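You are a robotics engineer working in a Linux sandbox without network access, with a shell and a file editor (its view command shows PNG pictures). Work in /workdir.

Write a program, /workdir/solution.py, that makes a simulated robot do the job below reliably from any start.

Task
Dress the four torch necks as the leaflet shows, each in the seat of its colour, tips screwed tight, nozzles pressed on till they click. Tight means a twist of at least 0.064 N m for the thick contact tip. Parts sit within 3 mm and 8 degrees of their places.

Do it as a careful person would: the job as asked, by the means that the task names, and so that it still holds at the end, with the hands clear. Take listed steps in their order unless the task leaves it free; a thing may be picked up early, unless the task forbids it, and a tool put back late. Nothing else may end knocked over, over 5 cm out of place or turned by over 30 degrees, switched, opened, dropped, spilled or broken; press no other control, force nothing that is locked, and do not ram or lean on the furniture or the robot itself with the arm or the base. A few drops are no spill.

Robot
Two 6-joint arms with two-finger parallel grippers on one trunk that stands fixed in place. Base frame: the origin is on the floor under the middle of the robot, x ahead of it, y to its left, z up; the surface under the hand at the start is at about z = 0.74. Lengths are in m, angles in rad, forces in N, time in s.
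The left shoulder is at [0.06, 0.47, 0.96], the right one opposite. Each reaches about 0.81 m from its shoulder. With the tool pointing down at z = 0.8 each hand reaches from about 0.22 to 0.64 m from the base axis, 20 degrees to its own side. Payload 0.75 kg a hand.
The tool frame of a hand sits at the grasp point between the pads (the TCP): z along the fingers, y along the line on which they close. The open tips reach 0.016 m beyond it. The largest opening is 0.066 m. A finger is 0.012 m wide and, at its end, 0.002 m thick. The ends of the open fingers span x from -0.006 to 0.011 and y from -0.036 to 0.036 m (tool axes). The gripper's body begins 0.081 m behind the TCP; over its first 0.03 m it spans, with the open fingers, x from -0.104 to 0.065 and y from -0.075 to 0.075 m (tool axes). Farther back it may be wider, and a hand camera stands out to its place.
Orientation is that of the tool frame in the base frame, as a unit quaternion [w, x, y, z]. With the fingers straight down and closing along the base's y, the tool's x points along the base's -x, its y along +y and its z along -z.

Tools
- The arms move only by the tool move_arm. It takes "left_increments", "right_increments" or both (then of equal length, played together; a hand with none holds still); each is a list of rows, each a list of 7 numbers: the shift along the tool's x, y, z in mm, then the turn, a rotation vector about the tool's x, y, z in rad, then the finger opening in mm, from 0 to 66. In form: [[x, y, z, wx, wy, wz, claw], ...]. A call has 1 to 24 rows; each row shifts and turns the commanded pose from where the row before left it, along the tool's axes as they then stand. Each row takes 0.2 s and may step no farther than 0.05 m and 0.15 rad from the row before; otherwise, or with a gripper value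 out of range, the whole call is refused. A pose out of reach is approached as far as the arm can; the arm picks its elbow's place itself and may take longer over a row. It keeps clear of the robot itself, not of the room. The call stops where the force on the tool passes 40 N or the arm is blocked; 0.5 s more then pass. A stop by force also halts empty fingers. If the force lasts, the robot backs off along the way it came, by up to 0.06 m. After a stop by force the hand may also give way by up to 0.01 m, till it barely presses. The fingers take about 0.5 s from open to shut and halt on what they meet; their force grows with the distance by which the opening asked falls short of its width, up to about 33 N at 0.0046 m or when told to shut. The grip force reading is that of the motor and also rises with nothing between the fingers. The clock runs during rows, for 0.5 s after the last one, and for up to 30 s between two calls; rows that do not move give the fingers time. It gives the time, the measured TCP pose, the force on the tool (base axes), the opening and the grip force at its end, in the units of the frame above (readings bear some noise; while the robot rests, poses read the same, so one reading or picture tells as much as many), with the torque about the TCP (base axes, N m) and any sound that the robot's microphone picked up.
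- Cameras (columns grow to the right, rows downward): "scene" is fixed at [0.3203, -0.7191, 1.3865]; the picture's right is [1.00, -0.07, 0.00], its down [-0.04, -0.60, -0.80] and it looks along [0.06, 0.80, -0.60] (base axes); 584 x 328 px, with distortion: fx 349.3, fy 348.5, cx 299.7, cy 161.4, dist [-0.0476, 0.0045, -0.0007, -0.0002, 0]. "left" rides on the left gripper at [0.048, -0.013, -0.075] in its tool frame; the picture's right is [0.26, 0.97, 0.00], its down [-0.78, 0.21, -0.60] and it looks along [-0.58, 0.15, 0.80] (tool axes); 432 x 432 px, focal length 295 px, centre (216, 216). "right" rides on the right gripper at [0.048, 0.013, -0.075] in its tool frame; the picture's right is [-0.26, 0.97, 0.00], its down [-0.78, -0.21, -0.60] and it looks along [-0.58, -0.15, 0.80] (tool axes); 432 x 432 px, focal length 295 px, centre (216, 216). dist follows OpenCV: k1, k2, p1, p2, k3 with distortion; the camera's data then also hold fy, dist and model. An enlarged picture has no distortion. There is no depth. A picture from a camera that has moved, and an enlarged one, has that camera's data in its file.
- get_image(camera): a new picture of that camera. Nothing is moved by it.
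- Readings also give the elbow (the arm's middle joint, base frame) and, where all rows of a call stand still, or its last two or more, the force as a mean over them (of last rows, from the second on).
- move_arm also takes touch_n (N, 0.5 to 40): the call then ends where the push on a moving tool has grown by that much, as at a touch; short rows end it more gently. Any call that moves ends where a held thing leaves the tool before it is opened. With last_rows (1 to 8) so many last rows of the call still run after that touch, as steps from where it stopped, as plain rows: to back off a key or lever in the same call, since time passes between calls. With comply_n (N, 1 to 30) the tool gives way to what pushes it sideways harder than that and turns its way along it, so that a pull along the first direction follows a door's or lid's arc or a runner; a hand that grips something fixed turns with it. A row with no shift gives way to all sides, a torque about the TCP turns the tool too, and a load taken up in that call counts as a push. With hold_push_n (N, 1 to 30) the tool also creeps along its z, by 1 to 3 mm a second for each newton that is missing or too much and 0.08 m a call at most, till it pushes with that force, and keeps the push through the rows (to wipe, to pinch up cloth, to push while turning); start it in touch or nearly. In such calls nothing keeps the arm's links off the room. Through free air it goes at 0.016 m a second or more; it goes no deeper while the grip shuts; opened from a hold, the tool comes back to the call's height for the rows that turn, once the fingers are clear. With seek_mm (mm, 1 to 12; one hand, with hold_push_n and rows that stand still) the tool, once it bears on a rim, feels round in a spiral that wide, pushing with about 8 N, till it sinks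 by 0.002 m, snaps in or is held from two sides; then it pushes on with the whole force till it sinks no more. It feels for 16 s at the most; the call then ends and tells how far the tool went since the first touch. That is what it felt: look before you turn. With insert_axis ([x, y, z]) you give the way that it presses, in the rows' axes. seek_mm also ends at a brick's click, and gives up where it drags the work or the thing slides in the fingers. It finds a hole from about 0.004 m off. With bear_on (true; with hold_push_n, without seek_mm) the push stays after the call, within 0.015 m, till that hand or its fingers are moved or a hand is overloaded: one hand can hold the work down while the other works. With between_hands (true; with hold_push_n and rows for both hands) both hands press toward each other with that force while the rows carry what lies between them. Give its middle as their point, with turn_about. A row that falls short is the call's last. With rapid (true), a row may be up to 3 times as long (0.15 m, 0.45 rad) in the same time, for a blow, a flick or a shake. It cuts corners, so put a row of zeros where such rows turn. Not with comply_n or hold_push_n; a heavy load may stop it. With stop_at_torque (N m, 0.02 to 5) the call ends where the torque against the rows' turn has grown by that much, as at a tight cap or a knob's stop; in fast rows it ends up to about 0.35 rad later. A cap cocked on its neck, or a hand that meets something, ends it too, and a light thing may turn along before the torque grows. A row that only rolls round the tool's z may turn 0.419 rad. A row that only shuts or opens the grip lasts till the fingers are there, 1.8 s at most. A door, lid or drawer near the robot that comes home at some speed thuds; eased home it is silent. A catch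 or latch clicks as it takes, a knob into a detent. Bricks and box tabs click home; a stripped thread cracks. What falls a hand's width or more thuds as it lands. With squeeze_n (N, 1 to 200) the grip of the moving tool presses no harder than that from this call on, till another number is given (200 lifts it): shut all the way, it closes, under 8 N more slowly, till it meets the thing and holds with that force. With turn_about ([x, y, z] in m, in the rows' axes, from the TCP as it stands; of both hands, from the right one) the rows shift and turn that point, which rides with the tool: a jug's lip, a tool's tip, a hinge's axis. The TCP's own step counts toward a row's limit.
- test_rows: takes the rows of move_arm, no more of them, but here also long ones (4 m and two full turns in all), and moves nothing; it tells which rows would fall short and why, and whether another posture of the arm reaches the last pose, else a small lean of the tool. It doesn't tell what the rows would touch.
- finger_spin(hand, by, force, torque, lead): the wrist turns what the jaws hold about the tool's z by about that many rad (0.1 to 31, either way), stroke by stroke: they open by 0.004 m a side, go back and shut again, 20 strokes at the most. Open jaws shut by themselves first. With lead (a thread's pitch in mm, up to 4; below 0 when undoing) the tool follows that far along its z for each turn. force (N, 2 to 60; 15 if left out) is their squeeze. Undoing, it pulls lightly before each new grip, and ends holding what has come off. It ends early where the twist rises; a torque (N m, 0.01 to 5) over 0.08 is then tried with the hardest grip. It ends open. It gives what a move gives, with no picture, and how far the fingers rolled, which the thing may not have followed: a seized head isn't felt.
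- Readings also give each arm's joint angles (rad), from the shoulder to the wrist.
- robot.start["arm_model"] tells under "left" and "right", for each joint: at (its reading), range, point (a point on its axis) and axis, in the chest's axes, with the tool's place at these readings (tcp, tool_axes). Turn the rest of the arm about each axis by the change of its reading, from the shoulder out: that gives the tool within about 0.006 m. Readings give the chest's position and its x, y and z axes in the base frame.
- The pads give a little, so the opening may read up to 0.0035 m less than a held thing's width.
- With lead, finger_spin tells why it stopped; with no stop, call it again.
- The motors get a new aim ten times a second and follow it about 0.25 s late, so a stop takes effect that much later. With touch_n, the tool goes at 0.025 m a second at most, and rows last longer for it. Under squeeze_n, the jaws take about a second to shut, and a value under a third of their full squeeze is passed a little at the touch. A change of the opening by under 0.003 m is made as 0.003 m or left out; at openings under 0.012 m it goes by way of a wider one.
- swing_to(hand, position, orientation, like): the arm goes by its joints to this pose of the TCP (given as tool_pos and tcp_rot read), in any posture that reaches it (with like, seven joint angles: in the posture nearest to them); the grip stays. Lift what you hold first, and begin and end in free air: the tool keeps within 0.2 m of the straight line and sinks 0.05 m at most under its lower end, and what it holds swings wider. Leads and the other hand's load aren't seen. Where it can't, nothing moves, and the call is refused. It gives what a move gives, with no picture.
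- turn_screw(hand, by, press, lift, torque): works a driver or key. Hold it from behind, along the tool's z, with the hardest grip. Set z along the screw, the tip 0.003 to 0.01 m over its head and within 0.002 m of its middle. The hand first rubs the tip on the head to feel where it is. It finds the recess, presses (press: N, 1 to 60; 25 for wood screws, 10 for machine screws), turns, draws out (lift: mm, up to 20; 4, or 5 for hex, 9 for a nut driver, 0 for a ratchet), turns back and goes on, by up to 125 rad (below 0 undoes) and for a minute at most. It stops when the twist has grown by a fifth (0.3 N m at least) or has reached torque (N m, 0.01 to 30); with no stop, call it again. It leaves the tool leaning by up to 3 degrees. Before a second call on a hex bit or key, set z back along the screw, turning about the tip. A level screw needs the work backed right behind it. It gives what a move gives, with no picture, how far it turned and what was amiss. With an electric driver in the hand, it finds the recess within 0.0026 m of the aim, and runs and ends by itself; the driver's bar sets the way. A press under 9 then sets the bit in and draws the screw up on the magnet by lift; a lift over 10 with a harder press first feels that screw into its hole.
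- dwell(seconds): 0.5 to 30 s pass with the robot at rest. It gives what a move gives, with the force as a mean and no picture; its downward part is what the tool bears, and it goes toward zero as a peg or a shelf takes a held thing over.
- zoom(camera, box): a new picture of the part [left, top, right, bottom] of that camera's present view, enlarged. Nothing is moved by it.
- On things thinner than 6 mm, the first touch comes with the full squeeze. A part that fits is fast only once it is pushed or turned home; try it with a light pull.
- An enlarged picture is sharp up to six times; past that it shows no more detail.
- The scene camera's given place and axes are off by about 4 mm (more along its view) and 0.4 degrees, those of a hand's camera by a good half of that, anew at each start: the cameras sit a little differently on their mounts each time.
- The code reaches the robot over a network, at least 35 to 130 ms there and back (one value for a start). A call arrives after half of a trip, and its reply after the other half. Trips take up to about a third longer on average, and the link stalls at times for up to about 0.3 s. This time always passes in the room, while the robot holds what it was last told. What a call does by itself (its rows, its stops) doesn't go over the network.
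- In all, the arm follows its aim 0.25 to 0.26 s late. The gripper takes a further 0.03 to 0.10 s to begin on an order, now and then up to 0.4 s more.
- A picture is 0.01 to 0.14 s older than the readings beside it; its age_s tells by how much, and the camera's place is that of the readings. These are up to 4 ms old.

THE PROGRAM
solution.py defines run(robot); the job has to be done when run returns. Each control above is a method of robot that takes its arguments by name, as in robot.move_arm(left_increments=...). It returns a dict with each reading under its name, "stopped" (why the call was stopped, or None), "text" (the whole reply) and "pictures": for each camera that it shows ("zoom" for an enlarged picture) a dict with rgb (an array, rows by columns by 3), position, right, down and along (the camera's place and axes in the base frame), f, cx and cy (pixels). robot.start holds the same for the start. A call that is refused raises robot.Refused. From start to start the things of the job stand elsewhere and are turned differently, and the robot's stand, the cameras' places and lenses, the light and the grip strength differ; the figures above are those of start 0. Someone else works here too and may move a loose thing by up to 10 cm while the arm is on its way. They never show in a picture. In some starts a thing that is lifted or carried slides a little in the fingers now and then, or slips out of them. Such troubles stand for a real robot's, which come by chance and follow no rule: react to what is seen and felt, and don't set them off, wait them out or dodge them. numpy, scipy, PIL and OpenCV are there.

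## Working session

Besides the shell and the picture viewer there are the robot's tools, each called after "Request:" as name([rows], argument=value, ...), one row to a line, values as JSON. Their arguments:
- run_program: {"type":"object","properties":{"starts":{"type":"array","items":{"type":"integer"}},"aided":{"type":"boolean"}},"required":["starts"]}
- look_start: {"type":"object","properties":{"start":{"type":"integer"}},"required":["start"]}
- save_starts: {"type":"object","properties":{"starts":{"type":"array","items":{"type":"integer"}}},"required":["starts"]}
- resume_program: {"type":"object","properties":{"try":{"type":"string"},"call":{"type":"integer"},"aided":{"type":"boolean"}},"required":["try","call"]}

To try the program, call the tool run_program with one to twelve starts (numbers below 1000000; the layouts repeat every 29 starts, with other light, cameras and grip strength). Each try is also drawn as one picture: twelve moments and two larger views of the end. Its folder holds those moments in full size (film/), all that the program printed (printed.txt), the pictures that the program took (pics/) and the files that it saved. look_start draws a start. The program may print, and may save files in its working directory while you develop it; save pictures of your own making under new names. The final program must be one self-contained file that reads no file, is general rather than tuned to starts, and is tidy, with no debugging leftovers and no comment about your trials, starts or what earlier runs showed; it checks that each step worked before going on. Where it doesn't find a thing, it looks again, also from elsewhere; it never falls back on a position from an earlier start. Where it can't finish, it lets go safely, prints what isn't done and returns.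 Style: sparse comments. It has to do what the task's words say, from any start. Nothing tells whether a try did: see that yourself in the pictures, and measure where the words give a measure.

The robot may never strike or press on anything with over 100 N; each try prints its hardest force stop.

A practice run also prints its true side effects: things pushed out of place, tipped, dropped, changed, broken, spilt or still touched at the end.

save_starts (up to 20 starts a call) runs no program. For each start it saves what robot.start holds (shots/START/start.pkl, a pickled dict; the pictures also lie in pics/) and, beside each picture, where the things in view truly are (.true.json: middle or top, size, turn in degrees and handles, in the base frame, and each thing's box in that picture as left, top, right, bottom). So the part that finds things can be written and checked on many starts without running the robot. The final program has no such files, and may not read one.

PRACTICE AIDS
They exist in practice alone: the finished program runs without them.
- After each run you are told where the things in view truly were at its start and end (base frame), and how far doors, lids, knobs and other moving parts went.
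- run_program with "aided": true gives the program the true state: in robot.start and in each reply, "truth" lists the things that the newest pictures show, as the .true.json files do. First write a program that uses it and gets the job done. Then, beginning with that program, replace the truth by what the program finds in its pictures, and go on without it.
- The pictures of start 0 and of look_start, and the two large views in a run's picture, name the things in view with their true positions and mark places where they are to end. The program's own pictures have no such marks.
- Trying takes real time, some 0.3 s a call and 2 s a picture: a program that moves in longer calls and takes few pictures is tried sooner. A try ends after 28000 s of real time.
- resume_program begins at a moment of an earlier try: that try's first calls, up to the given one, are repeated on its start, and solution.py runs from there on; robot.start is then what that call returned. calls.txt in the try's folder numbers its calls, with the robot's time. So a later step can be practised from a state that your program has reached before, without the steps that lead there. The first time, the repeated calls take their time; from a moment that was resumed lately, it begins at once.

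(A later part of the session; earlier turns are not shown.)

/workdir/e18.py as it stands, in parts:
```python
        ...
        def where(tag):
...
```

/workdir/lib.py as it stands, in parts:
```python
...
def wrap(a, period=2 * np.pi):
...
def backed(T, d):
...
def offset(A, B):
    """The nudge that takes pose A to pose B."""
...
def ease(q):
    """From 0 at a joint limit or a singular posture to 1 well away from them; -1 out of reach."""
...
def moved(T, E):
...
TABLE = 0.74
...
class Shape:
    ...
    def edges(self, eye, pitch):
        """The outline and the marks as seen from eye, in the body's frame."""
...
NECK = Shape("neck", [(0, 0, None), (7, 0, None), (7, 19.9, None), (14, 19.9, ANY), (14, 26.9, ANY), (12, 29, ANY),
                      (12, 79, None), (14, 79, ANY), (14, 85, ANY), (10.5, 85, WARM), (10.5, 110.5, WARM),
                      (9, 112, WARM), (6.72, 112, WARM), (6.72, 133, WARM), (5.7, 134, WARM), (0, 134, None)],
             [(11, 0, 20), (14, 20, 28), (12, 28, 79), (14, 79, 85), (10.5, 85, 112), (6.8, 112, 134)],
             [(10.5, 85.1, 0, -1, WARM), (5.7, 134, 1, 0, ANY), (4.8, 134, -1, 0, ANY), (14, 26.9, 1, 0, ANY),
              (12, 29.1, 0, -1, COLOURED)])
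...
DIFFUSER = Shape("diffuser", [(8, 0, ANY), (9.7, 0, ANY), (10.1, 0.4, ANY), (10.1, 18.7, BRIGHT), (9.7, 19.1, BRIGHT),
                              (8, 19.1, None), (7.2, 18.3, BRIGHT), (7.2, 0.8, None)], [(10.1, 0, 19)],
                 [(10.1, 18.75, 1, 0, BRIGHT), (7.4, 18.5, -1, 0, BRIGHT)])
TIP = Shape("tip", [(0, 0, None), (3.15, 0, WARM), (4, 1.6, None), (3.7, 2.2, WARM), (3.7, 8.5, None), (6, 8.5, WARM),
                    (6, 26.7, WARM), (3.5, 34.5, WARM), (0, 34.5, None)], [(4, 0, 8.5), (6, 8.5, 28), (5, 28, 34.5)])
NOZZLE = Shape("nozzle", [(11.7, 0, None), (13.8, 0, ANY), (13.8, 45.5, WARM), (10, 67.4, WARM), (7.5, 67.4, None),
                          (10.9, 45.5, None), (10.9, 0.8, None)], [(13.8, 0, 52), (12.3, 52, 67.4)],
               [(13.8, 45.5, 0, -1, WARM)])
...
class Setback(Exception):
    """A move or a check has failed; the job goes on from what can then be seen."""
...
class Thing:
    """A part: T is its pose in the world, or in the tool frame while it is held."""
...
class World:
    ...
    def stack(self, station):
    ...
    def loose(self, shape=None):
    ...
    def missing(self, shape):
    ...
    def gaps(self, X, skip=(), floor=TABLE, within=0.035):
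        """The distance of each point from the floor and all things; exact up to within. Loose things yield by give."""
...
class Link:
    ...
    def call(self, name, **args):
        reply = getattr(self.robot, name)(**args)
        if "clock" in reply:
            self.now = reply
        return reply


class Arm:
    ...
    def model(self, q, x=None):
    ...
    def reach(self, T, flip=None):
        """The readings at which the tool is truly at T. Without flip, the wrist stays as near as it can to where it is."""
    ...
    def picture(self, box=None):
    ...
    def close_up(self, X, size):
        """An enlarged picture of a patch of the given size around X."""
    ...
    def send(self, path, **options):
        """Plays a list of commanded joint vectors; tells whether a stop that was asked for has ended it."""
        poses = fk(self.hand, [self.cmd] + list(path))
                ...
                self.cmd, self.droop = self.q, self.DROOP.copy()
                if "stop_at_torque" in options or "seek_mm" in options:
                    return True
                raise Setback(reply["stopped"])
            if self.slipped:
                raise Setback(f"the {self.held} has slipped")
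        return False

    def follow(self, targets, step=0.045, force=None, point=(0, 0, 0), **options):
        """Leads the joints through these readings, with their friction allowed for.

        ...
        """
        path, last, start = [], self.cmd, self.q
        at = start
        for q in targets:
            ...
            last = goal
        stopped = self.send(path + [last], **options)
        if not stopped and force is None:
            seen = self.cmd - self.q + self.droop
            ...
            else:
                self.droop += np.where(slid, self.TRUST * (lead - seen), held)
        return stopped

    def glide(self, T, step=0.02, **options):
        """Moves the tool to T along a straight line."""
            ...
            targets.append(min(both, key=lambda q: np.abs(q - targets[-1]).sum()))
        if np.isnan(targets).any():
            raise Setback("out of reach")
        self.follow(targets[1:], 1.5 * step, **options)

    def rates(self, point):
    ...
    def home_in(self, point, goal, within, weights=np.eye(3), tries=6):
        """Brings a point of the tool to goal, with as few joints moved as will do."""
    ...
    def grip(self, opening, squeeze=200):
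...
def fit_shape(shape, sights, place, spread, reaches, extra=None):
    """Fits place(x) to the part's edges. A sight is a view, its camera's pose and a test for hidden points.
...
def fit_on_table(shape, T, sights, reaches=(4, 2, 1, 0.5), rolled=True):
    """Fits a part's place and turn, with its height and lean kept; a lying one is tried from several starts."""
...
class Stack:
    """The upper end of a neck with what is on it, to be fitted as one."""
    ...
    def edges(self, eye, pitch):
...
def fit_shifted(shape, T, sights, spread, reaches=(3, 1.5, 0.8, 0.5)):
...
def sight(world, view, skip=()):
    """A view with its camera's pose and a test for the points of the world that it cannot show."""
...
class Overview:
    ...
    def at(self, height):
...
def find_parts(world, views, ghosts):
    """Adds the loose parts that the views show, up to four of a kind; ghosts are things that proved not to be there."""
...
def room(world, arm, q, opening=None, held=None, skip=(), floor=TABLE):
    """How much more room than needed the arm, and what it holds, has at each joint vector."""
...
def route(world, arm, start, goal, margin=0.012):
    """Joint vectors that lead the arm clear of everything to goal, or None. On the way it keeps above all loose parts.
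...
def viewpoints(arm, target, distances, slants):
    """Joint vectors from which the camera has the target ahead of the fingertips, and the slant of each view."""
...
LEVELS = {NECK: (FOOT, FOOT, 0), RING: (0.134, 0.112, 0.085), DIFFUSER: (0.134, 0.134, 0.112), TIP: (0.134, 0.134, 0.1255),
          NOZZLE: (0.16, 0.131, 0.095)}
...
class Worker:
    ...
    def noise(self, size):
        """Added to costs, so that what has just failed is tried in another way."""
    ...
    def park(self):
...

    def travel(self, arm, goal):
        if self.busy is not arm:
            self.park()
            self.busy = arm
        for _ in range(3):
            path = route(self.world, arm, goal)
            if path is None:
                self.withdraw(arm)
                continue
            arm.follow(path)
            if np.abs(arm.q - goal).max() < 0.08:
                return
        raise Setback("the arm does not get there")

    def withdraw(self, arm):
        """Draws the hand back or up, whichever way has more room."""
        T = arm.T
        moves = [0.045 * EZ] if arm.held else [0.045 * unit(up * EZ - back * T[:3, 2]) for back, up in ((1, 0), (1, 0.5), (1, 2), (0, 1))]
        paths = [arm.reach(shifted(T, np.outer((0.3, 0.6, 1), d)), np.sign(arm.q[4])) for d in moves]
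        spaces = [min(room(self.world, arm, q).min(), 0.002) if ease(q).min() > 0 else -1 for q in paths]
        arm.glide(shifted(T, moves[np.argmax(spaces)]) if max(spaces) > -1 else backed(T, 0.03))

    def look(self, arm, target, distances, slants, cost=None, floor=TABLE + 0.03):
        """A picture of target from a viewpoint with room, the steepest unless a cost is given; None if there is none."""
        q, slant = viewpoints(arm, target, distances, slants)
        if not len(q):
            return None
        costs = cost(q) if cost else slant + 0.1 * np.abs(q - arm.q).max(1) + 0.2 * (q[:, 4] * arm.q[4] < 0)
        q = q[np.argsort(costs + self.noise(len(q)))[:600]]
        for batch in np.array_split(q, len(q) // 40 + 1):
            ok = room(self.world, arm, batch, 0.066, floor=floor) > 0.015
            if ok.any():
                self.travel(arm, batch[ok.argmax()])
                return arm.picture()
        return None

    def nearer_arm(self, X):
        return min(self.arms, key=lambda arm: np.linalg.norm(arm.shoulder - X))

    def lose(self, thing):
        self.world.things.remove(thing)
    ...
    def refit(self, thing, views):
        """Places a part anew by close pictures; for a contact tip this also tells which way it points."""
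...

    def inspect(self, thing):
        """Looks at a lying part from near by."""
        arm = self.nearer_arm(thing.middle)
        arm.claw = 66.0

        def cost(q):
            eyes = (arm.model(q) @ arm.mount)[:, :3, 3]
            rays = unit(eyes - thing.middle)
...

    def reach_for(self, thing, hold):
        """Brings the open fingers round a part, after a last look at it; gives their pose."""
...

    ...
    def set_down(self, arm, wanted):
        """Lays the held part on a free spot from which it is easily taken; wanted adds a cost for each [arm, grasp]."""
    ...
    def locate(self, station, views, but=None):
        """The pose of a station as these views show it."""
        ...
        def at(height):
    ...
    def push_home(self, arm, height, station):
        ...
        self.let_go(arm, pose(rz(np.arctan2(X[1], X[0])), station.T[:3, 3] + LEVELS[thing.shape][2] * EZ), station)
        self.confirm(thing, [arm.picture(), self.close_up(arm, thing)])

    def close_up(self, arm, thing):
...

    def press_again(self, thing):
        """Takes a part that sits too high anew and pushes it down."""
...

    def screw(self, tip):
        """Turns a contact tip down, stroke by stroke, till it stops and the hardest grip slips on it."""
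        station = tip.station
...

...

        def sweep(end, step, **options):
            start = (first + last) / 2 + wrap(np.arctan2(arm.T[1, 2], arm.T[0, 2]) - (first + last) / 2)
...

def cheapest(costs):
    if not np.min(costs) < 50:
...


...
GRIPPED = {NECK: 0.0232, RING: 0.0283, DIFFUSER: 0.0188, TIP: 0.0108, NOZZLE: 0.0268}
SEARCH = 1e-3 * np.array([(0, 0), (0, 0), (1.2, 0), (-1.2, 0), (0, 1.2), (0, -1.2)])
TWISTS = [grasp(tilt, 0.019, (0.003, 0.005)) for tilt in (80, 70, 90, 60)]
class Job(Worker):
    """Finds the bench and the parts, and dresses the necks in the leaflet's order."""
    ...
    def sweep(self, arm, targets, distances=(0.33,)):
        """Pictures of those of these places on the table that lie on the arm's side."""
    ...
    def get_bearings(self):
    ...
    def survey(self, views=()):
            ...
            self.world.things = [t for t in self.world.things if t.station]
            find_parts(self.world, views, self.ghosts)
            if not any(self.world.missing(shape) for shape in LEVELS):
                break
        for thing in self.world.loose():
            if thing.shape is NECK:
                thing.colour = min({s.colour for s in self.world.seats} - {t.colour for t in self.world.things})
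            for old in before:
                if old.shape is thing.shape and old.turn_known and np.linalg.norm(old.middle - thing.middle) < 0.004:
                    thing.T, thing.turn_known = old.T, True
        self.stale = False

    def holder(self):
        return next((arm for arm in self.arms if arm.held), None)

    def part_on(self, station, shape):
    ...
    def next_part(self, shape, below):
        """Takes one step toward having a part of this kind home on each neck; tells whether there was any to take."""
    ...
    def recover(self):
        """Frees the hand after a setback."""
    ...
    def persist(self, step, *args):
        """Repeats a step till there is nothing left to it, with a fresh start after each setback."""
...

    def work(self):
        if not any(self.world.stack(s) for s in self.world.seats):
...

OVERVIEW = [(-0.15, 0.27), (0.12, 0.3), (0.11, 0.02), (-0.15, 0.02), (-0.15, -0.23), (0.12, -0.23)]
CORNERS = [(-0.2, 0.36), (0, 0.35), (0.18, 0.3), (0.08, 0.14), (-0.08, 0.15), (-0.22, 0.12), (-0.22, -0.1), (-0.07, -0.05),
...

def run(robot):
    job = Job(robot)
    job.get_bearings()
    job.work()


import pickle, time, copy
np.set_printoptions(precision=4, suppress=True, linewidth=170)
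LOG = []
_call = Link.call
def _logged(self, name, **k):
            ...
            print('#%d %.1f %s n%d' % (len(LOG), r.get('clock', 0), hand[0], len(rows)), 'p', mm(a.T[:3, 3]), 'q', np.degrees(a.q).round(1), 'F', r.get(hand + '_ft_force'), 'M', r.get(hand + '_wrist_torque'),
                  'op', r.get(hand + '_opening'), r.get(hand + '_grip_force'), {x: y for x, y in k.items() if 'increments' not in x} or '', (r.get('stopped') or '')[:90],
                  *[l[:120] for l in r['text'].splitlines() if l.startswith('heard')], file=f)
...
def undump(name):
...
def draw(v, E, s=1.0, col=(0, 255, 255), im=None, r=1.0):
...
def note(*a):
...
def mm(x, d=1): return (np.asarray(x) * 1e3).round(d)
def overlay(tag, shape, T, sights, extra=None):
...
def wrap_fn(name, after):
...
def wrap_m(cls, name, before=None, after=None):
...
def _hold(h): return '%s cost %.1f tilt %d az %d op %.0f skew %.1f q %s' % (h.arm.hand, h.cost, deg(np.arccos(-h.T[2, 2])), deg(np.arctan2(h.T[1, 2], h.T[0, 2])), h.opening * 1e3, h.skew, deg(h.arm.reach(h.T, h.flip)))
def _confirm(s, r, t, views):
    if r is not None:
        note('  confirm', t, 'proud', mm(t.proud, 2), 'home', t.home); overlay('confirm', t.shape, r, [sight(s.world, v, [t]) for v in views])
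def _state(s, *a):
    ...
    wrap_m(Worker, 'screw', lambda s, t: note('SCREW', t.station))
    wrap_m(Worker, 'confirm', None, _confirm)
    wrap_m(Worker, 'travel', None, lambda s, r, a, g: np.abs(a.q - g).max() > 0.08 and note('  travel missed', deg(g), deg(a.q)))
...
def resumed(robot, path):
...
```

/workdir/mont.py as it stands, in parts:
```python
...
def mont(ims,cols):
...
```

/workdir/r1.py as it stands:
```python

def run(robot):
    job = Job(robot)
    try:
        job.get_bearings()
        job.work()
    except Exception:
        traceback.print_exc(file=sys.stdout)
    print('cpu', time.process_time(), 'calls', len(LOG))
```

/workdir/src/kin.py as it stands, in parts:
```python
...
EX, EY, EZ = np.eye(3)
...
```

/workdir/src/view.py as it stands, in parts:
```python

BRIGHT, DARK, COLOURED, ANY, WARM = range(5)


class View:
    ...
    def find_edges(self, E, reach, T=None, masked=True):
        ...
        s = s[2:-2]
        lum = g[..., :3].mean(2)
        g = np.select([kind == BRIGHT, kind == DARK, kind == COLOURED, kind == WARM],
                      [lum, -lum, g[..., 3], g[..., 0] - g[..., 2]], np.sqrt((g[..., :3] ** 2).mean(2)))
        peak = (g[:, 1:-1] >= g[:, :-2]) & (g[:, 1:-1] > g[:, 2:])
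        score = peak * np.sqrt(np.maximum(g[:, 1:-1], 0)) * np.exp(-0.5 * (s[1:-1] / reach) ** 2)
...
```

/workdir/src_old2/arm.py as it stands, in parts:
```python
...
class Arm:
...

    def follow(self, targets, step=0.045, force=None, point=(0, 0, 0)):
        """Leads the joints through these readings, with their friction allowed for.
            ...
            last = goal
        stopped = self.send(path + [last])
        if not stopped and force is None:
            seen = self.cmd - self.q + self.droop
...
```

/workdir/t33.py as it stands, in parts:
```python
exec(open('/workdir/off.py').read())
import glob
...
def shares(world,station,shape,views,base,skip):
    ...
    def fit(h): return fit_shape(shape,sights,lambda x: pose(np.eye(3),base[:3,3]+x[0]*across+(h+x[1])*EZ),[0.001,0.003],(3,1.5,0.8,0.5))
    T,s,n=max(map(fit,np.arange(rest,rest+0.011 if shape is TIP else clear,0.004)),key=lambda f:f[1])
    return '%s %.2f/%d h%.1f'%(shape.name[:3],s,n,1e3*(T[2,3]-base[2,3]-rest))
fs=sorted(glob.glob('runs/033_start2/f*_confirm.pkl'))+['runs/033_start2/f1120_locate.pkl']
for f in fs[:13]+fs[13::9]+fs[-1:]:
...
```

```bash
cd /workdir && cat > t35.py <<'E'
exec(open('/workdir/off.py').read())
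ims=[]
for n in (579,659,730,771,850,918,951,980,1007,1040,1056,1096):
    shape,T,views,w=undump('runs/033_start2/f%04d_confirm.pkl'%n); v=views[1]
    E=moved(T,shape.edges(apply(inv(T),v.T[:3,3]),0.003)); im=draw(v,E,0.75,r=0.7)
    cv2.putText(im,str(n),(3,14),0,0.45,(0,0,255),1); ims.append(im)
print(v.w)
cv2.imwrite('v/a.jpg',mont(ims,4),[1,90])
E
python t35.py
```

```text
432
```

View /workdir/v/a.jpg

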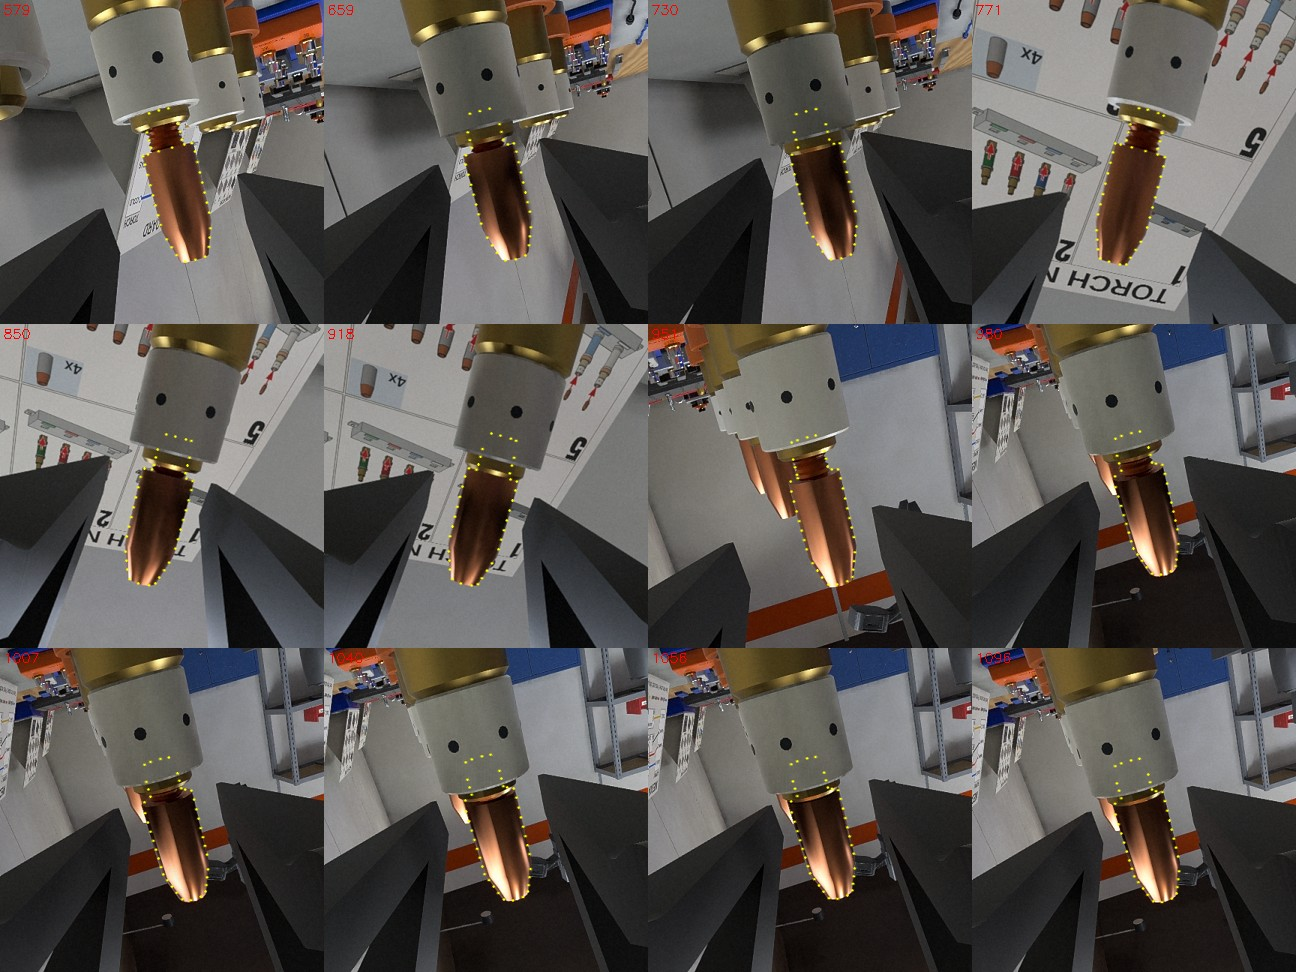

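```bash
cd /workdir && python - <<'E'
s=open('src/view.py').read()
s=s.replace('''        lum = g[..., :3].mean(2)
        g = np.select([kind == BRIGHT, kind == DARK, kind == COLOURED, kind == WARM],
                      [lum, -lum, g[..., 3], g[..., 0] - g[..., 2]], np.sqrt((g[..., :3] ** 2).mean(2)))
''','''        lum, change = g[..., :3].mean(2), np.sqrt((g[..., :3] ** 2).mean(2))
        g = np.select([kind == BRIGHT, kind == DARK, kind == COLOURED, kind == WARM],
                      [lum, -lum, g[..., 3], np.maximum(g[..., 0] - g[..., 2], 0) + BLEND * change], change)
''').replace("BRIGHT, DARK, COLOURED, ANY, WARM = range(5)","BRIGHT, DARK, COLOURED, ANY, WARM = range(5)\nBLEND = 0")
open('src/view.py','w').write(s)
E
./mk r1.py; cat > t34.py <<'E'
exec(open('/workdir/t33.py').read().split('fs=sorted')[0].replace("key=lambda f:f[1])","key=lambda f:(f[1]-0.35)*f[2])"))
fs=sorted(glob.glob('runs/033_start2/f*_confirm.pkl'))+['runs/033_start2/f1120_locate.pkl']
for f in fs[8:13]+fs[13:53:4]+fs[53:]:
    shape,T,views,w=undump(f)
    for v in views: v.arm.held=None
    st=min(w.seats+w.pockets,key=lambda s:np.linalg.norm(s.T[:2,3]-T[:2,3])); stack=w.stack(st); top=[t for t in stack if t.shape is TIP]
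    below=[t for t in stack if t not in top]
    r=[]
    for BLEND in (0,0.25,0.5,1):
        P,s,_=fit_shifted(Stack(below),st.T,[sight(w,v,stack) for v in views],[0.001,0.001,0.0005])
        r.append('[%.2f] '%s+shares(w,st,TIP,views,P,top)[4:])
    print(f[-16:-12],int(bool(top)),*r,sep='  ')
E
python t34.py
```

```text
0435  0  [0.71] 0.04/112 h0.0  [0.73] 0.20/142 h1.7  [0.76] 0.23/142 h1.7  [0.77] 0.27/142 h1.7
0465  0  [0.79] 0.10/127 h3.3  [0.79] 0.12/127 h3.3  [0.80] 0.15/129 h4.4  [0.79] 0.11/91 h-0.2
0490  0  [0.75] 0.07/106 h0.0  [0.78] 0.23/141 h1.8  [0.79] 0.28/140 h1.9  [0.81] 0.33/141 h1.9
0533  0  [0.66] 0.21/129 h-0.0  [0.71] 0.31/129 h-0.0  [0.73] 0.35/130 h-0.0  [0.74] 0.34/128 h0.9
0575  1  [0.67] 0.54/166 h5.3  [0.72] 0.65/168 h5.4  [0.74] 0.71/168 h5.4  [0.75] 0.77/168 h5.4
0579  1  [0.69] 0.79/184 h5.3  [0.70] 0.96/184 h5.3  [0.71] 0.97/184 h5.3  [0.72] 0.97/184 h5.3
0606  1  [0.57] 0.64/168 h3.6  [0.64] 0.88/168 h3.9  [0.65] 0.86/168 h4.0  [0.65] 0.85/168 h4.0
0634  1  [0.62] 0.78/162 h3.0  [0.67] 0.98/162 h3.0  [0.67] 0.99/162 h3.0  [0.67] 0.99/162 h3.0
0659  1  [0.59] 0.75/158 h1.7  [0.66] 0.96/158 h1.8  [0.68] 0.97/158 h1.8  [0.68] 0.96/158 h1.8
0686  1  [0.72] 0.85/132 h0.9  [0.81] 0.97/132 h0.8  [0.83] 0.98/132 h0.8  [0.82] 0.98/132 h0.8
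0712  1  [0.69] 0.81/130 h0.1  [0.77] 0.99/130 h0.1  [0.79] 0.99/130 h0.1  [0.80] 0.97/130 h0.1
0768  1  [0.82] 0.79/176 h5.3  [0.91] 0.88/176 h5.1  [0.83] 0.88/176 h5.1  [0.83] 0.82/176 h5.1
0792  1  [0.70] 0.73/172 h5.0  [0.73] 0.92/172 h4.9  [0.75] 0.91/172 h4.8  [0.74] 0.91/172 h4.8
0817  1  [0.66] 0.70/168 h3.6  [0.64] 0.93/168 h3.4  [0.62] 0.93/168 h3.3  [0.61] 0.93/168 h3.3
0844  1  [0.59] 0.76/160 h2.3  [0.63] 0.93/160 h2.2  [0.65] 0.93/160 h2.1  [0.65] 0.94/160 h2.1
0868  1  [0.64] 0.68/154 h1.2  [0.68] 0.97/154 h1.0  [0.69] 0.97/154 h1.0  [0.72] 0.97/154 h1.0
0875  1  [0.60] 0.66/150 h0.7  [0.66] 0.89/150 h0.7  [0.68] 0.88/150 h0.7  [0.68] 0.88/150 h0.7
0881  1  [0.67] 0.78/152 h0.7  [0.72] 0.95/152 h0.6  [0.73] 0.93/152 h0.6  [0.72] 0.93/152 h0.6
0889  1  [0.69] 0.74/136 h0.4  [0.75] 0.87/144 h0.4  [0.78] 0.88/136 h0.4  [0.78] 0.88/146 h0.5
0897  1  [0.75] 0.85/142 h0.5  [0.78] 0.95/144 h0.4  [0.79] 0.94/144 h0.4  [0.81] 0.95/144 h0.4
0905  1  [0.63] 0.71/152 h0.4  [0.71] 0.93/152 h0.4  [0.74] 0.94/152 h0.4  [0.76] 0.93/152 h0.4
0911  1  [0.66] 0.75/152 h0.5  [0.71] 0.93/152 h0.5  [0.72] 0.96/152 h0.5  [0.73] 0.94/148 h0.4
0918  1  [0.68] 0.78/152 h0.7  [0.72] 0.97/152 h0.7  [0.72] 0.95/152 h0.6  [0.72] 0.95/152 h0.6
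0948  1  [0.72] 0.76/160 h5.2  [0.75] 0.97/160 h5.2  [0.75] 0.97/160 h5.2  [0.76] 0.99/160 h5.2
0951  1  [0.69] 0.71/166 h5.3  [0.72] 0.74/170 h5.8  [0.73] 0.78/166 h5.1  [0.72] 0.82/170 h5.7
0962  1  [0.70] 0.44/162 h4.7  [0.74] 0.81/162 h4.6  [0.78] 0.86/162 h4.6  [0.79] 0.90/162 h4.6
0971  1  [0.70] 0.47/162 h4.6  [0.74] 0.69/158 h4.4  [0.76] 0.74/168 h4.9  [0.67] 0.73/158 h4.2
0980  1  [0.75] 0.39/160 h4.0  [0.77] 0.70/164 h4.6  [0.79] 0.77/136 h2.3  [0.74] 0.86/160 h4.0
0989  1  [0.67] 0.42/158 h3.6  [0.70] 0.82/158 h3.6  [0.70] 0.85/158 h3.6  [0.72] 0.85/158 h3.6
0998  1  [0.64] 0.50/152 h3.2  [0.65] 0.72/152 h3.3  [0.73] 0.81/154 h3.3  [0.74] 0.86/152 h3.3
1007  1  [0.70] 0.40/146 h2.9  [0.76] 0.72/144 h2.6  [0.77] 0.72/152 h3.2  [0.79] 0.75/148 h3.0
1015  1  [0.74] 0.49/140 h2.6  [0.77] 0.74/142 h2.8  [0.79] 0.77/144 h2.8  [0.80] 0.80/142 h2.8
1023  1  [0.73] 0.59/138 h2.4  [0.75] 0.72/138 h2.4  [0.60] 0.79/136 h2.3  [0.80] 0.80/132 h2.1
1031  1  [0.67] 0.59/126 h1.5  [0.74] 0.77/124 h1.4  [0.76] 0.88/126 h1.5  [0.80] 0.88/126 h1.4
1040  1  [0.69] 0.57/126 h1.0  [0.72] 0.73/126 h1.0  [0.75] 0.83/126 h1.0  [0.76] 0.87/126 h0.8
1046  1  [0.72] 0.61/127 h1.5  [0.75] 0.79/127 h1.4  [0.72] 0.83/127 h1.3  [0.72] 0.86/126 h1.3
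1056  1  [0.63] 0.53/124 h0.8  [0.72] 0.78/126 h0.9  [0.72] 0.85/126 h1.0  [0.68] 0.85/124 h0.8
1063  1  [0.76] 0.61/124 h0.7  [0.76] 0.77/124 h0.7  [0.77] 0.85/124 h0.7  [0.70] 0.86/124 h0.7
1069  1  [0.69] 0.53/122 h0.3  [0.73] 0.78/122 h0.5  [0.73] 0.80/122 h0.5  [0.70] 0.84/122 h0.5
1075  1  [0.70] 0.37/124 h0.2  [0.74] 0.75/124 h0.3  [0.75] 0.83/122 h0.3  [0.77] 0.86/122 h0.3
1082  1  [0.65] 0.46/124 h0.3  [0.66] 0.84/124 h0.4  [0.64] 0.88/124 h0.4  [0.63] 0.85/122 h0.1
1089  1  [0.78] 0.53/124 h0.5  [0.80] 0.80/124 h0.6  [0.65] 0.90/124 h0.5  [0.74] 0.91/124 h0.4
1096  1  [0.72] 0.55/124 h0.4  [0.73] 0.84/124 h0.5  [0.72] 0.89/124 h0.5  [0.71] 0.92/124 h0.4
f112  1  [0.79] 0.35/136 h4.1  [0.86] 0.74/140 h5.6  [0.86] 0.85/142 h5.6  [0.88] 0.85/142 h5.6
```

```bash
cd /workdir && cat > t36.py <<'E'
exec(open('/workdir/off.py').read())
import glob
rng=np.random.default_rng(0)
fs=sorted(glob.glob('runs/033_start[02]/f*_table*.pkl'))
for f in fs:
    shape,T,views,w=undump(f)
    if shape is DIFFUSER or int(f.split('table')[1][:-4])<55: continue
    for v in views: v.arm.held=None
    me=min(w.things,key=lambda t:np.linalg.norm(t.T[:3,3]-T[:3,3])+np.linalg.norm(t.middle-apply(T,shape.length/2*EZ)))
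    S=[sight(w,v,[me]) for v in views]; r=[]
    P0=shifted(T,np.r_[rng.normal(0,0.0015,2),0]); A=shifted(T,0.045*unit(np.cross(EZ,T[:3,2]+1e-3*EX)))
    for BLEND in (0,0.3):
        P,s,n=fit_on_table(shape,P0,S); x='%.2f d%.1f'%(s,1e3*np.abs(apply(P,shape.shell)-apply(T,shape.shell)).max())
        if shape is TIP: x+=' flip %.2f'%fit_on_table(shape,P0@pose(rx(np.pi),shape.length*EZ),S)[1]
        r.append(x+' abs %.2f'%fit_on_table(shape,A,S)[1])
    print(f[10:11],f[-16:-4],shape.name[:3],*r,sep=' | ')
E
python t36.py; sed -i 's/^BLEND = 0$/BLEND = 0.3/' src/view.py; ./mk r1.py; python t33.py | head -12
```

```text
t | 0078_table89 | tip | 0.91 d0.0 flip 0.56 abs 0.00 | 0.97 d0.0 flip 0.54 abs 0.00
t | 0081_table77 | tip | 0.81 d0.3 flip 0.73 abs 0.00 | 0.80 d1.3 flip 0.79 abs 0.00
t | 0105_table95 | tip | 0.95 d0.0 flip 0.55 abs 0.00 | 0.96 d0.0 flip 0.55 abs 0.00
t | 0130_table81 | noz | 0.81 d0.0 abs 0.02 | 0.81 d0.0 abs 0.02
t | 0077_table68 | noz | 0.69 d0.0 abs 0.34 | 0.69 d0.0 abs 0.34
t | 0104_table68 | noz | 0.68 d0.0 abs 0.00 | 0.68 d0.0 abs 0.00
t | 0107_table83 | noz | 0.83 d0.0 abs 0.20 | 0.85 d0.0 abs 0.14
t | 0283_table71 | rin | 0.72 d0.0 abs 0.00 | 0.74 d0.0 abs 0.00
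t | 0324_table64 | rin | 0.66 d0.0 abs 0.00 | 0.74 d0.0 abs 0.00
t | 0353_table91 | rin | 0.92 d0.0 abs 0.00 | 0.92 d0.1 abs 0.00
t | 0379_table92 | rin | 0.92 d0.0 abs 0.00 | 0.92 d0.1 abs 0.06
t | 0536_table57 | tip | 0.57 d0.2 flip 0.93 abs 0.00 | 0.58 d0.2 flip 0.94 abs 0.00
t | 0536_table93 | tip | 0.93 d0.0 flip 0.56 abs 0.00 | 0.96 d0.0 flip 0.55 abs 0.00
t | 0539_table93 | tip | 0.93 d0.0 flip 0.53 abs 0.00 | 0.95 d0.0 flip 0.44 abs 0.00
t | 0542_table95 | tip | 0.95 d0.0 flip 0.54 abs 0.00 | 0.96 d0.1 flip 0.54 abs 0.00
t | 0546_table92 | tip | 0.92 d0.0 flip 0.55 abs 0.00 | 0.95 d0.1 flip 0.57 abs 0.00
t | 0549_table67 | tip | 0.68 d0.0 flip 0.41 abs 0.00 | 0.69 d0.1 flip 0.40 abs 0.28
t | 0734_table76 | tip | 0.75 d0.1 flip 0.53 abs 0.00 | 0.80 d0.0 flip 0.52 abs 0.00
t | 0923_table93 | tip | 0.93 d0.0 flip 0.56 abs 0.00 | 0.97 d0.0 flip 0.54 abs 0.00
t | 1101_table66 | tip | 0.62 d0.2 flip 0.51 abs 0.00 | 0.60 d0.8 flip 0.51 abs 0.19
f0179_confirm nec 0.76/416 h0.7 | absent rin 0.17/64 h15.1
f0212_confirm nec 0.91/607 h0.2 | absent rin 0.50/54 h0.5
f0247_confirm nec 0.84/978 h0.2 | absent rin 0.29/184 h0.8
f0279_confirm nec 0.77/956 h0.5 | absent rin 0.30/192 h0.7
f0321_confirm rin 0.94/198 h-0.5 | absent dif 0.21/203 h1.2
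f0351_confirm rin 0.94/200 h-0.5 | absent dif 0.24/199 h1.3
f0377_confirm rin 0.95/206 h-0.1 | absent dif 0.26/201 h1.1
f0408_confirm rin 0.98/192 h-0.0 | absent dif 0.31/162 h0.5
f0435_confirm dif 0.74/220 h-0.4 | absent tip 0.21/142 h1.7
f0465_confirm dif 0.89/232 h-0.2 | absent tip 0.13/129 h4.4
f0490_confirm dif 0.74/262 h-0.7 | absent tip 0.24/140 h1.8
f0533_confirm dif 0.74/268 h-0.3 | absent tip 0.32/130 h-0.0
```

```bash
cd /workdir && python - <<'E'
s=open('src/view.py').read()
s=s.replace("\nBLEND = 0.3","").replace("+ BLEND * change","+ 0.3 * change")
open('src/view.py','w').write(s)

s=open('src/arm.py').read()
s=s.replace('''        reply = getattr(self.robot, name)(**args)
        if "clock"''','''        try:
            reply = getattr(self.robot, name)(**args)
        except self.robot.Refused as refusal:
            raise Setback(f"a call was refused: {refusal}") from refusal
        if "clock"''')
s=s.replace('''                if "stop_at_torque" in options or "seek_mm" in options:
                    return True
                raise Setback(reply["stopped"])
            if self.slipped:
                raise Setback(f"the {self.held} has slipped")
        return False
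''','''                if "seek_mm" not in options:
                    raise Setback(reply["stopped"])
            if self.slipped:
                raise Setback(f"the {self.held} has slipped")
''').replace('''"""Plays a list of commanded joint vectors; tells whether a stop that was asked for has ended it."""''','''"""Plays a list of commanded joint vectors."""''')
s=s.replace('''        stopped = self.send(path + [last], **options)
        if not stopped and force is None:''','''        self.send(path + [last])
        if force is None:''').replace('''                self.droop += np.where(slid, self.TRUST * (lead - seen), held)
        return stopped
''','''                self.droop += np.where(slid, self.TRUST * (lead - seen), held)
''').replace("def follow(self, targets, step=0.045, force=None, point=(0, 0, 0), **options):","def follow(self, targets, step=0.045, force=None, point=(0, 0, 0)):")
s=s.replace('''        path, last, start = [], self.cmd, self.q
''','''        if np.isnan(targets).any():
            raise Setback("out of reach")
        path, last, start = [], self.cmd, self.q
''').replace('''        if np.isnan(targets).any():
            raise Setback("out of reach")
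        self.follow(targets[1:], 1.5 * step, **options)''','''        self.follow(targets[1:], 1.5 * step, **options)''')
open('src/arm.py','w').write(s)

s=open('src/skills.py').read()
a=s.index('    def travel('); b=s.index('    def nearer_arm(')
s=s[:a]+'''    def travel(self, arm, goal):
        if self.busy is not arm:
            self.park()
            self.busy = arm
        for _ in range(4):
            path = route(self.world, arm, arm.q, goal)
            if path:
                arm.follow(path)
                if np.abs(arm.q - goal).max() < 0.08:
                    return
            elif path := route(self.world, arm, arm.q, arm.rest):
                arm.follow(path)
                if not route(self.world, arm, arm.q, goal):
                    break
            else:
                self.withdraw(arm)
        raise Setback("the arm does not get there")

    def withdraw(self, arm):
        """Draws the hand back or up, whichever way has more room."""
        T = arm.T
        moves = [0.045 * unit(up * EZ - back * T[:3, 2]) for back, up in ((1, 0), (1, 0.5), (1, 2), (0, 1))][3 * bool(arm.held):]
        paths = [arm.reach(shifted(T, np.outer((0.3, 0.6, 1), d)), np.sign(arm.q[4])) for d in moves]
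        spaces = [min(room(self.world, arm, q).min(), 0.002) if ease(q).min() > 0 else -1 for q in paths]
        if max(spaces) > -1:
            arm.glide(shifted(T, moves[np.argmax(spaces)]))
        else:
            arm.follow([arm.q - 0.08 * np.eye(6)[1]])

    def turn_to(self, arm, target, distances, slants, cost=None, floor=TABLE + 0.03):
        """Takes the camera to a viewpoint with room, the steepest unless a cost is given; tells whether there was one."""
        q, slant = viewpoints(arm, target, distances, slants)
        if not len(q):
            return False
        costs = cost(q) if cost else slant + 0.1 * np.abs(q - arm.q).max(1) + 0.2 * (q[:, 4] * arm.q[4] < 0)
        q = q[np.argsort(costs + self.noise(len(q)))[:600]]
        for batch in np.array_split(q, len(q) // 40 + 1):
            ok = room(self.world, arm, batch, 0.066, floor=floor) > 0.015
            if ok.any():
                self.travel(arm, batch[ok.argmax()])
                return True
        return False

    def look(self, arm, *args, **options):
        return arm.picture() if self.turn_to(arm, *args, **options) else None

    def face(self, thing, distances, slants, tried=()):
        """Takes a camera to where nothing hides the part, on another side than the views tried; gives its arm."""
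        X, arm = thing.middle, self.nearer_arm(thing.middle)
        arm.claw = 66.0

        def cost(q):
            eyes = (arm.model(q) @ arm.mount)[:, :3, 3]
            rays = unit(eyes - X)
            blocked = self.world.gaps(np.linspace(X + 0.03 * rays, eyes, 12), [thing], 0).min(0) < 0.012
            known = sum(rays @ unit(v.T[:3, 3] - X) > 0.85 for v in tried)
            return np.abs(rays @ thing.T[:3, 2]) + (1 - rays[:, 2]) * (not thing.upright) + 2 * blocked + known + 0.1 * np.abs(q - arm.q).max(1)
        if not self.turn_to(arm, X, distances, slants, cost):
            raise Setback(f"the {thing} cannot be looked at")
        return arm

'''+s[b:]
a=s.index('    def inspect('); b=s.index('    def reach_for(')
s=s[:a]+'''    def inspect(self, thing):
        """Looks at a lying part from near by."""
        arm = self.face(thing, (0.2, 0.26), (0.1, 0.35, 0.6, 0.85))
        self.refit(thing, [arm.close_up(thing.middle, thing.shape.length + 0.03)])
        thing.turn_known = True

'''+s[b:]
a=s.index('        self.confirm(thing, [arm.picture(), self.close_up(arm, thing)])'); b=s.index('    def press_again(')
s=s[:a]+'''        self.confirm(thing, self.pictures(arm, thing))

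    def pictures(self, arm, thing):
        """A wide and a close picture of a part on a station."""
        length = min(thing.shape.length, 0.06)
        return [arm.picture(), arm.close_up(apply(thing.T, (length / 2 - 0.005) * EZ), length + 0.04)]

    def measure(self, thing, views):
        """Finds how high a part sits on what is below it; gives its pose in these views, or None if they do not show it."""
        station, shape = thing.station, thing.shape
        clear, _, rest = LEVELS[shape]
        base, sights = self.locate(station, views, thing), [sight(self.world, v, [thing]) for v in views]
        across = unit(np.cross(thing.middle - views[0].T[:3, 3], EZ))

        def fit(height):
            return fit_shape(shape, sights, lambda x: pose(thing.T[:3, :3], base[:3, 3] + x[0] * across + (height + x[1]) * EZ),
                             [0.001, 0.003], (3, 1.5, 0.8, 0.5))
        heights = np.arange(rest, rest + 0.011 if shape is TIP else clear, 0.004)
        T, share, count = max(map(fit, heights), key=lambda f: (f[1] - 0.35) * f[2])
        if share < 0.52 or share * count < 60:
            return None
        thing.proud = T[2, 3] - base[2, 3] - rest
        thing.T = pose(T[:3, :3], apply(station.T, (rest + thing.proud) * EZ))
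        thing.home = thing.proud < 0.002 and shape is not TIP and (shape is not NOZZLE or thing.clicked or thing.proud < 0.001)
        return T

    def seen_on_station(self, thing, views=(), looks=2):
        """Measures a part by these views, and failing that from other sides; tells whether it was there."""
        tried = []
        while not views or self.measure(thing, views) is None:
            tried += views[:1]
            if not looks:
                return False
            views, looks = self.pictures(self.face(thing, (0.15, 0.2, 0.26), (0.7, 0.9, 1.1), tried), thing), looks - 1
        return True

    def confirm(self, thing, views=()):
        if not self.seen_on_station(thing, views):
            self.lose(thing)

'''+s[b:]
a=s.index('        def sweep(end, step'); b=s.index('def cheapest(')
s=s[:a]+'''        def sweep(end, **options):
            start = (first + last) / 2 + wrap(np.arctan2(arm.T[1, 2], arm.T[0, 2]) - (first + last) / 2)
            arm.follow(arm.reach(at(np.linspace(start, end, int(abs(end - start) / 0.12) + 2)[1:]), flip), point=point, **options)

        def stroke(hard):
            if np.linalg.norm(offset(arm.T, at(first))[:3]) > 0.01:
                arm.glide(at(first))
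            arm.home_in(point, place + 0.019 * EZ, 0.0015, tries=2)
            if not 0.008 < arm.grip(0, 200 if hard else 12) < 0.0125:
                raise Setback("the fingers have missed the tip")
            sweep(last, force=-2 * EZ)
            arm.grip(0.026)
            sweep(first)

        arm.claw, advance = 26.0, PITCH * (first - last) / (2 * np.pi)
        self.travel(arm, arm.reach(backed(at(first), 0.04), flip))
        left, allowed, hard = tip.proud, 0.0009, False
        for _ in range(10):
            T = self.measure(tip, self.pictures(arm, tip))
            if T is None:
                self.withdraw(arm)
                self.confirm(tip)
                raise Setback(f"the tip on {station} is hard to see")
            if left < -OVERTURN:
                if tip.proud < allowed:
                    tip.home = True
                    return self.withdraw(arm)
                allowed += 0.0003
            hard = hard or tip.proud > left + 0.001
            place, left = T[:3, 3], max(left, tip.proud)
            for _ in range(int(0.0019 / advance) + 1):
                stroke(hard or left < 0.0005 + advance)
                place, left = place - np.clip(left, 0, advance) * EZ, left - advance
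                if left < -OVERTURN:
                    break
        raise Setback(f"the tip on {station} does not go home")


'''+s[b:]
s=s.replace('''"""Turns a contact tip down, stroke by stroke, till it stops and the hardest grip slips on it."""''','''"""Turns a contact tip down stroke by stroke, and on past its seat with the hardest grip, which slips well above 0.064 N m."""''')
s=s.replace("SEARCH = 1e-3","PITCH, OVERTURN = 0.00115, 0.0004\nSEARCH = 1e-3")
open('src/skills.py','w').write(s)

s=open('src/job.py').read()
s=s.replace('''            find_parts(self.world, views, self.ghosts)
            if not any(self.world.missing(shape) for shape in LEVELS):
                break
        for thing in self.world.loose():
            if thing.shape is NECK:
                thing.colour = min({s.colour for s in self.world.seats} - {t.colour for t in self.world.things})
            for old in before:
''','''            find_parts(self.world, views, self.ghosts)
            self.search_stations()
            if not any(self.world.missing(shape) for shape in LEVELS):
                break
        for thing in self.world.things:
            if thing.shape is NECK and not thing.colour:
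                thing.colour = min({s.colour for s in self.world.seats} - {t.colour for t in self.world.things})
        for thing in self.world.loose():
            for old in before:
''')
s=s.replace('''    def holder(self):''','''    def search_stations(self):
        """Looks whether a missing part has come to rest on a station."""
        for station in self.world.seats + self.world.pockets:
            shape = (list(LEVELS) + [None])[len(self.world.stack(station))]
            if shape and self.world.missing(shape) and (station.is_seat or shape is NECK):
                thing = Thing(shape, shifted(station.T, LEVELS[shape][2] * EZ), station)
                self.world.things.append(thing)
                if not self.seen_on_station(thing, looks=1):
                    self.world.things.remove(thing)

    def holder(self):''')
a=s.index('    def work(self):')
s=s[:a]+'''    def review(self):
        """Looks at all nozzles once more; tells whether one needed another push."""
        for seat in self.world.seats:
            if nozzle := self.part_on(seat, NOZZLE):
                self.confirm(nozzle)
        return self.next_part(NOZZLE, TIP)

    def work(self):
        if not any(self.world.stack(s) for s in self.world.seats):
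            self.persist(self.clear_corners)
        self.persist(self.next_neck)
        for below, shape in zip(LEVELS, list(LEVELS)[1:]):
            self.persist(self.next_part, shape, below)
        self.persist(self.review)

    def wind_up(self):
        """Lays down what is still held and takes the hands away."""
        for _ in range(4):
            try:
                self.recover()
                if self.holder():
                    self.set_down(self.holder(), np.zeros((2, 1)))
                return self.park()
            except Setback as setback:
                print("setback:", setback)
                self.doubt += 1

    def report(self):
        undone = [f"the {shape.name} on {seat}" for shape in LEVELS for seat in self.world.seats
                  if not any(t.shape is shape and t.home for t in self.world.stack(seat))]
        print("Not done: " + ", ".join(undone) if undone else "All four necks are dressed.")


OVERVIEW'''+s[s.index(' = [(-0.15, 0.27), (0.12, 0.3)'):]
s=s[:s.index('def run(robot)')]+'''def run(robot):
    job = Job(robot)
    try:
        job.get_bearings()
        job.work()
    except Setback as setback:
        print("giving up:", setback)
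    job.wind_up()
    job.report()
'''
open('src/job.py','w').write(s)

s=open('src/dev.py').read()
s=s.replace("wrap_m(Worker, 'confirm', None, _confirm)","wrap_m(Worker, 'measure', None, _confirm)")
s=s.replace('''def _confirm(s, r, t, views):
    if r is not None:
        note('  confirm', t, 'proud', mm(t.proud, 2), 'home', t.home); overlay('confirm', t.shape, r, [sight(s.world, v, [t]) for v in views])''','''FITS = []
wrap_fn('fit_shape', lambda who, r, *a, **k: who == 'fit' and FITS.append(r))
def _confirm(s, r, t, views):
    b = max(FITS[-(3 if t.shape is TIP else len(np.arange(LEVELS[t.shape][2], LEVELS[t.shape][0], 0.004))):], key=lambda f: (f[1] - 0.35) * f[2]); FITS.clear()
    note('  confirm' if r is not None else '  UNSEEN', t, '%.2f/%d' % b[1:], 'proud', mm(t.proud, 2), 'home', t.home); overlay('confirm', t.shape, b[0], [sight(s.world, v, [t]) for v in views])''')
s=s.replace("(r.get('stopped') or '')[:90]","(r.get('stopped') or '')[:200]")
open('src/dev.py','w').write(s)
E
grep -n 'shift(' src/*.py | head; cat > r1.py <<'E'

_run = run
def run(robot):
    try:
        _run(robot)
    except Exception:
        traceback.print_exc(file=sys.stdout)
    print('cpu %.0f' % time.process_time(), 'calls', len(LOG))
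E
cat > r2.py <<'E'

def run(robot):
    job = resumed(robot, '/workdir/runs/033_start2/state1097.pkl')
    try:
        job.work()
    except Exception:
        traceback.print_exc(file=sys.stdout)
    job.wind_up(); job.report()
E
./mk r2.py; python - <<'E'
exec(open('/workdir/lib.py').read())
j=undump('/workdir/runs/033_start2/state1097.pkl')
print([(t,t.home,t.station) for t in j.world.things])
E
```

```text
[(tip, False, None), (nozzle, False, None), (nozzle, False, None), (nozzle, False, None), (nozzle, False, None), (green neck, True, the green seat), (red neck, True, the red seat), (blue neck, True, the blue seat), (white neck, True, the white seat), (ring, True, the green seat), (ring, True, the blue seat), (ring, True, the white seat), (ring, True, the red seat), (diffuser, True, the white seat), (diffuser, True, the blue seat), (diffuser, True, the green seat), (diffuser, True, the red seat), (tip, True, the red seat), (tip, True, the blue seat), (tip, True, the green seat)]
```

```bash
cd /workdir && cat > r1.py <<'E'

_run = run
def run(robot):
    try:
        if robot.start['clock'] > 1:
            job = resumed(robot, STATE)
            try: job.work()
            except Setback as e: print('giving up', e)
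            job.wind_up(); job.report()
        else:
            _run(robot)
    except Exception:
        traceback.print_exc(file=sys.stdout)
    print('cpu %.0f' % time.process_time(), 'calls', len(LOG))
STATE = '/workdir/runs/033_start2/state1097.pkl'
E
./mk r1.py
```

```text
(no output)
```

Request:
resume_program(try="033_start2", call=1097)

```text
start 2: the program ran to its end; ended at 2309 s after 284 calls; force stops 2, the hardest at 40 N; side effects: none; picture: runs/034_start2/film.png
truly, at the start (base frame, m): white torch neck middle [0.45, 0.265, 0.811], turned -70.0 degrees; insulator ring middle [0.294, 0.054, 0.745], turned 19.0 degrees; gas diffuser middle [0.309, -0.252, 0.749], turned -55.0 degrees; blue torch neck middle [0.31, 0.265, 0.811], turned -125.0 degrees; insulator ring middle [0.415, 0.007, 0.745], turned -100.0 degrees; gas diffuser middle [0.325, -0.311, 0.749], turned 38.0 degrees; red torch neck middle [0.52, 0.265, 0.811], turned -30.0 degrees; insulator ring middle [0.432, 0.202, 0.745], turned -157.0 degrees; gas diffuser middle [0.412, 0.071, 0.749], turned 173.0 degrees; green torch neck middle [0.38, 0.265, 0.811], turned -90.0 degrees; insulator ring middle [0.265, -0.097, 0.745], turned -54.0 degrees; gas diffuser middle [0.266, -0.047, 0.749], turned -13.0 degrees; thick contact tip middle [0.595, 0.282, 0.746], turned -159.0 degrees; wide gas nozzle middle [0.571, -0.047, 0.754], turned -93.0 degrees; thick contact tip middle [0.569, -0.208, 0.746], turned -33.0 degrees; wide gas nozzle middle [0.274, -0.183, 0.754], turned -88.0 degrees
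truly, at the end (base frame, m): white torch neck middle [0.475, 0.128, 0.819], turned -90.0 degrees; insulator ring middle [0.475, -0.088, 0.842], turned -36.0 degrees; blue torch neck middle [0.475, 0.056, 0.819], turned 90.0 degrees; insulator ring middle [0.475, -0.015, 0.842], turned -104.0 degrees; red torch neck middle [0.475, -0.016, 0.819], turned 89.0 degrees; insulator ring middle [0.475, 0.128, 0.842], turned -55.0 degrees; green torch neck middle [0.475, -0.088, 0.819], turned 89.0 degrees; insulator ring middle [0.475, 0.056, 0.842], turned -29.0 degrees; thick contact tip middle [0.475, 0.056, 0.895], turned 134.0 degrees; wide gas nozzle middle [0.475, -0.016, 0.88], turned 149.0 degrees; thick contact tip middle [0.475, -0.088, 0.895], turned -132.0 degrees; wide gas nozzle middle [0.475, 0.056, 0.88], turned -162.0 degrees; thick contact tip middle [0.475, 0.128, 0.895], turned 101.0 degrees; wide gas nozzle middle [0.475, 0.128, 0.881], turned 136.0 degrees; wide gas nozzle middle [0.475, -0.088, 0.881], turned -180.0 degrees; yellow roll box middle [0.285, -0.44, 0.755], turned -82.0 degrees
All four necks are dressed.
cpu 14 calls 1381
```

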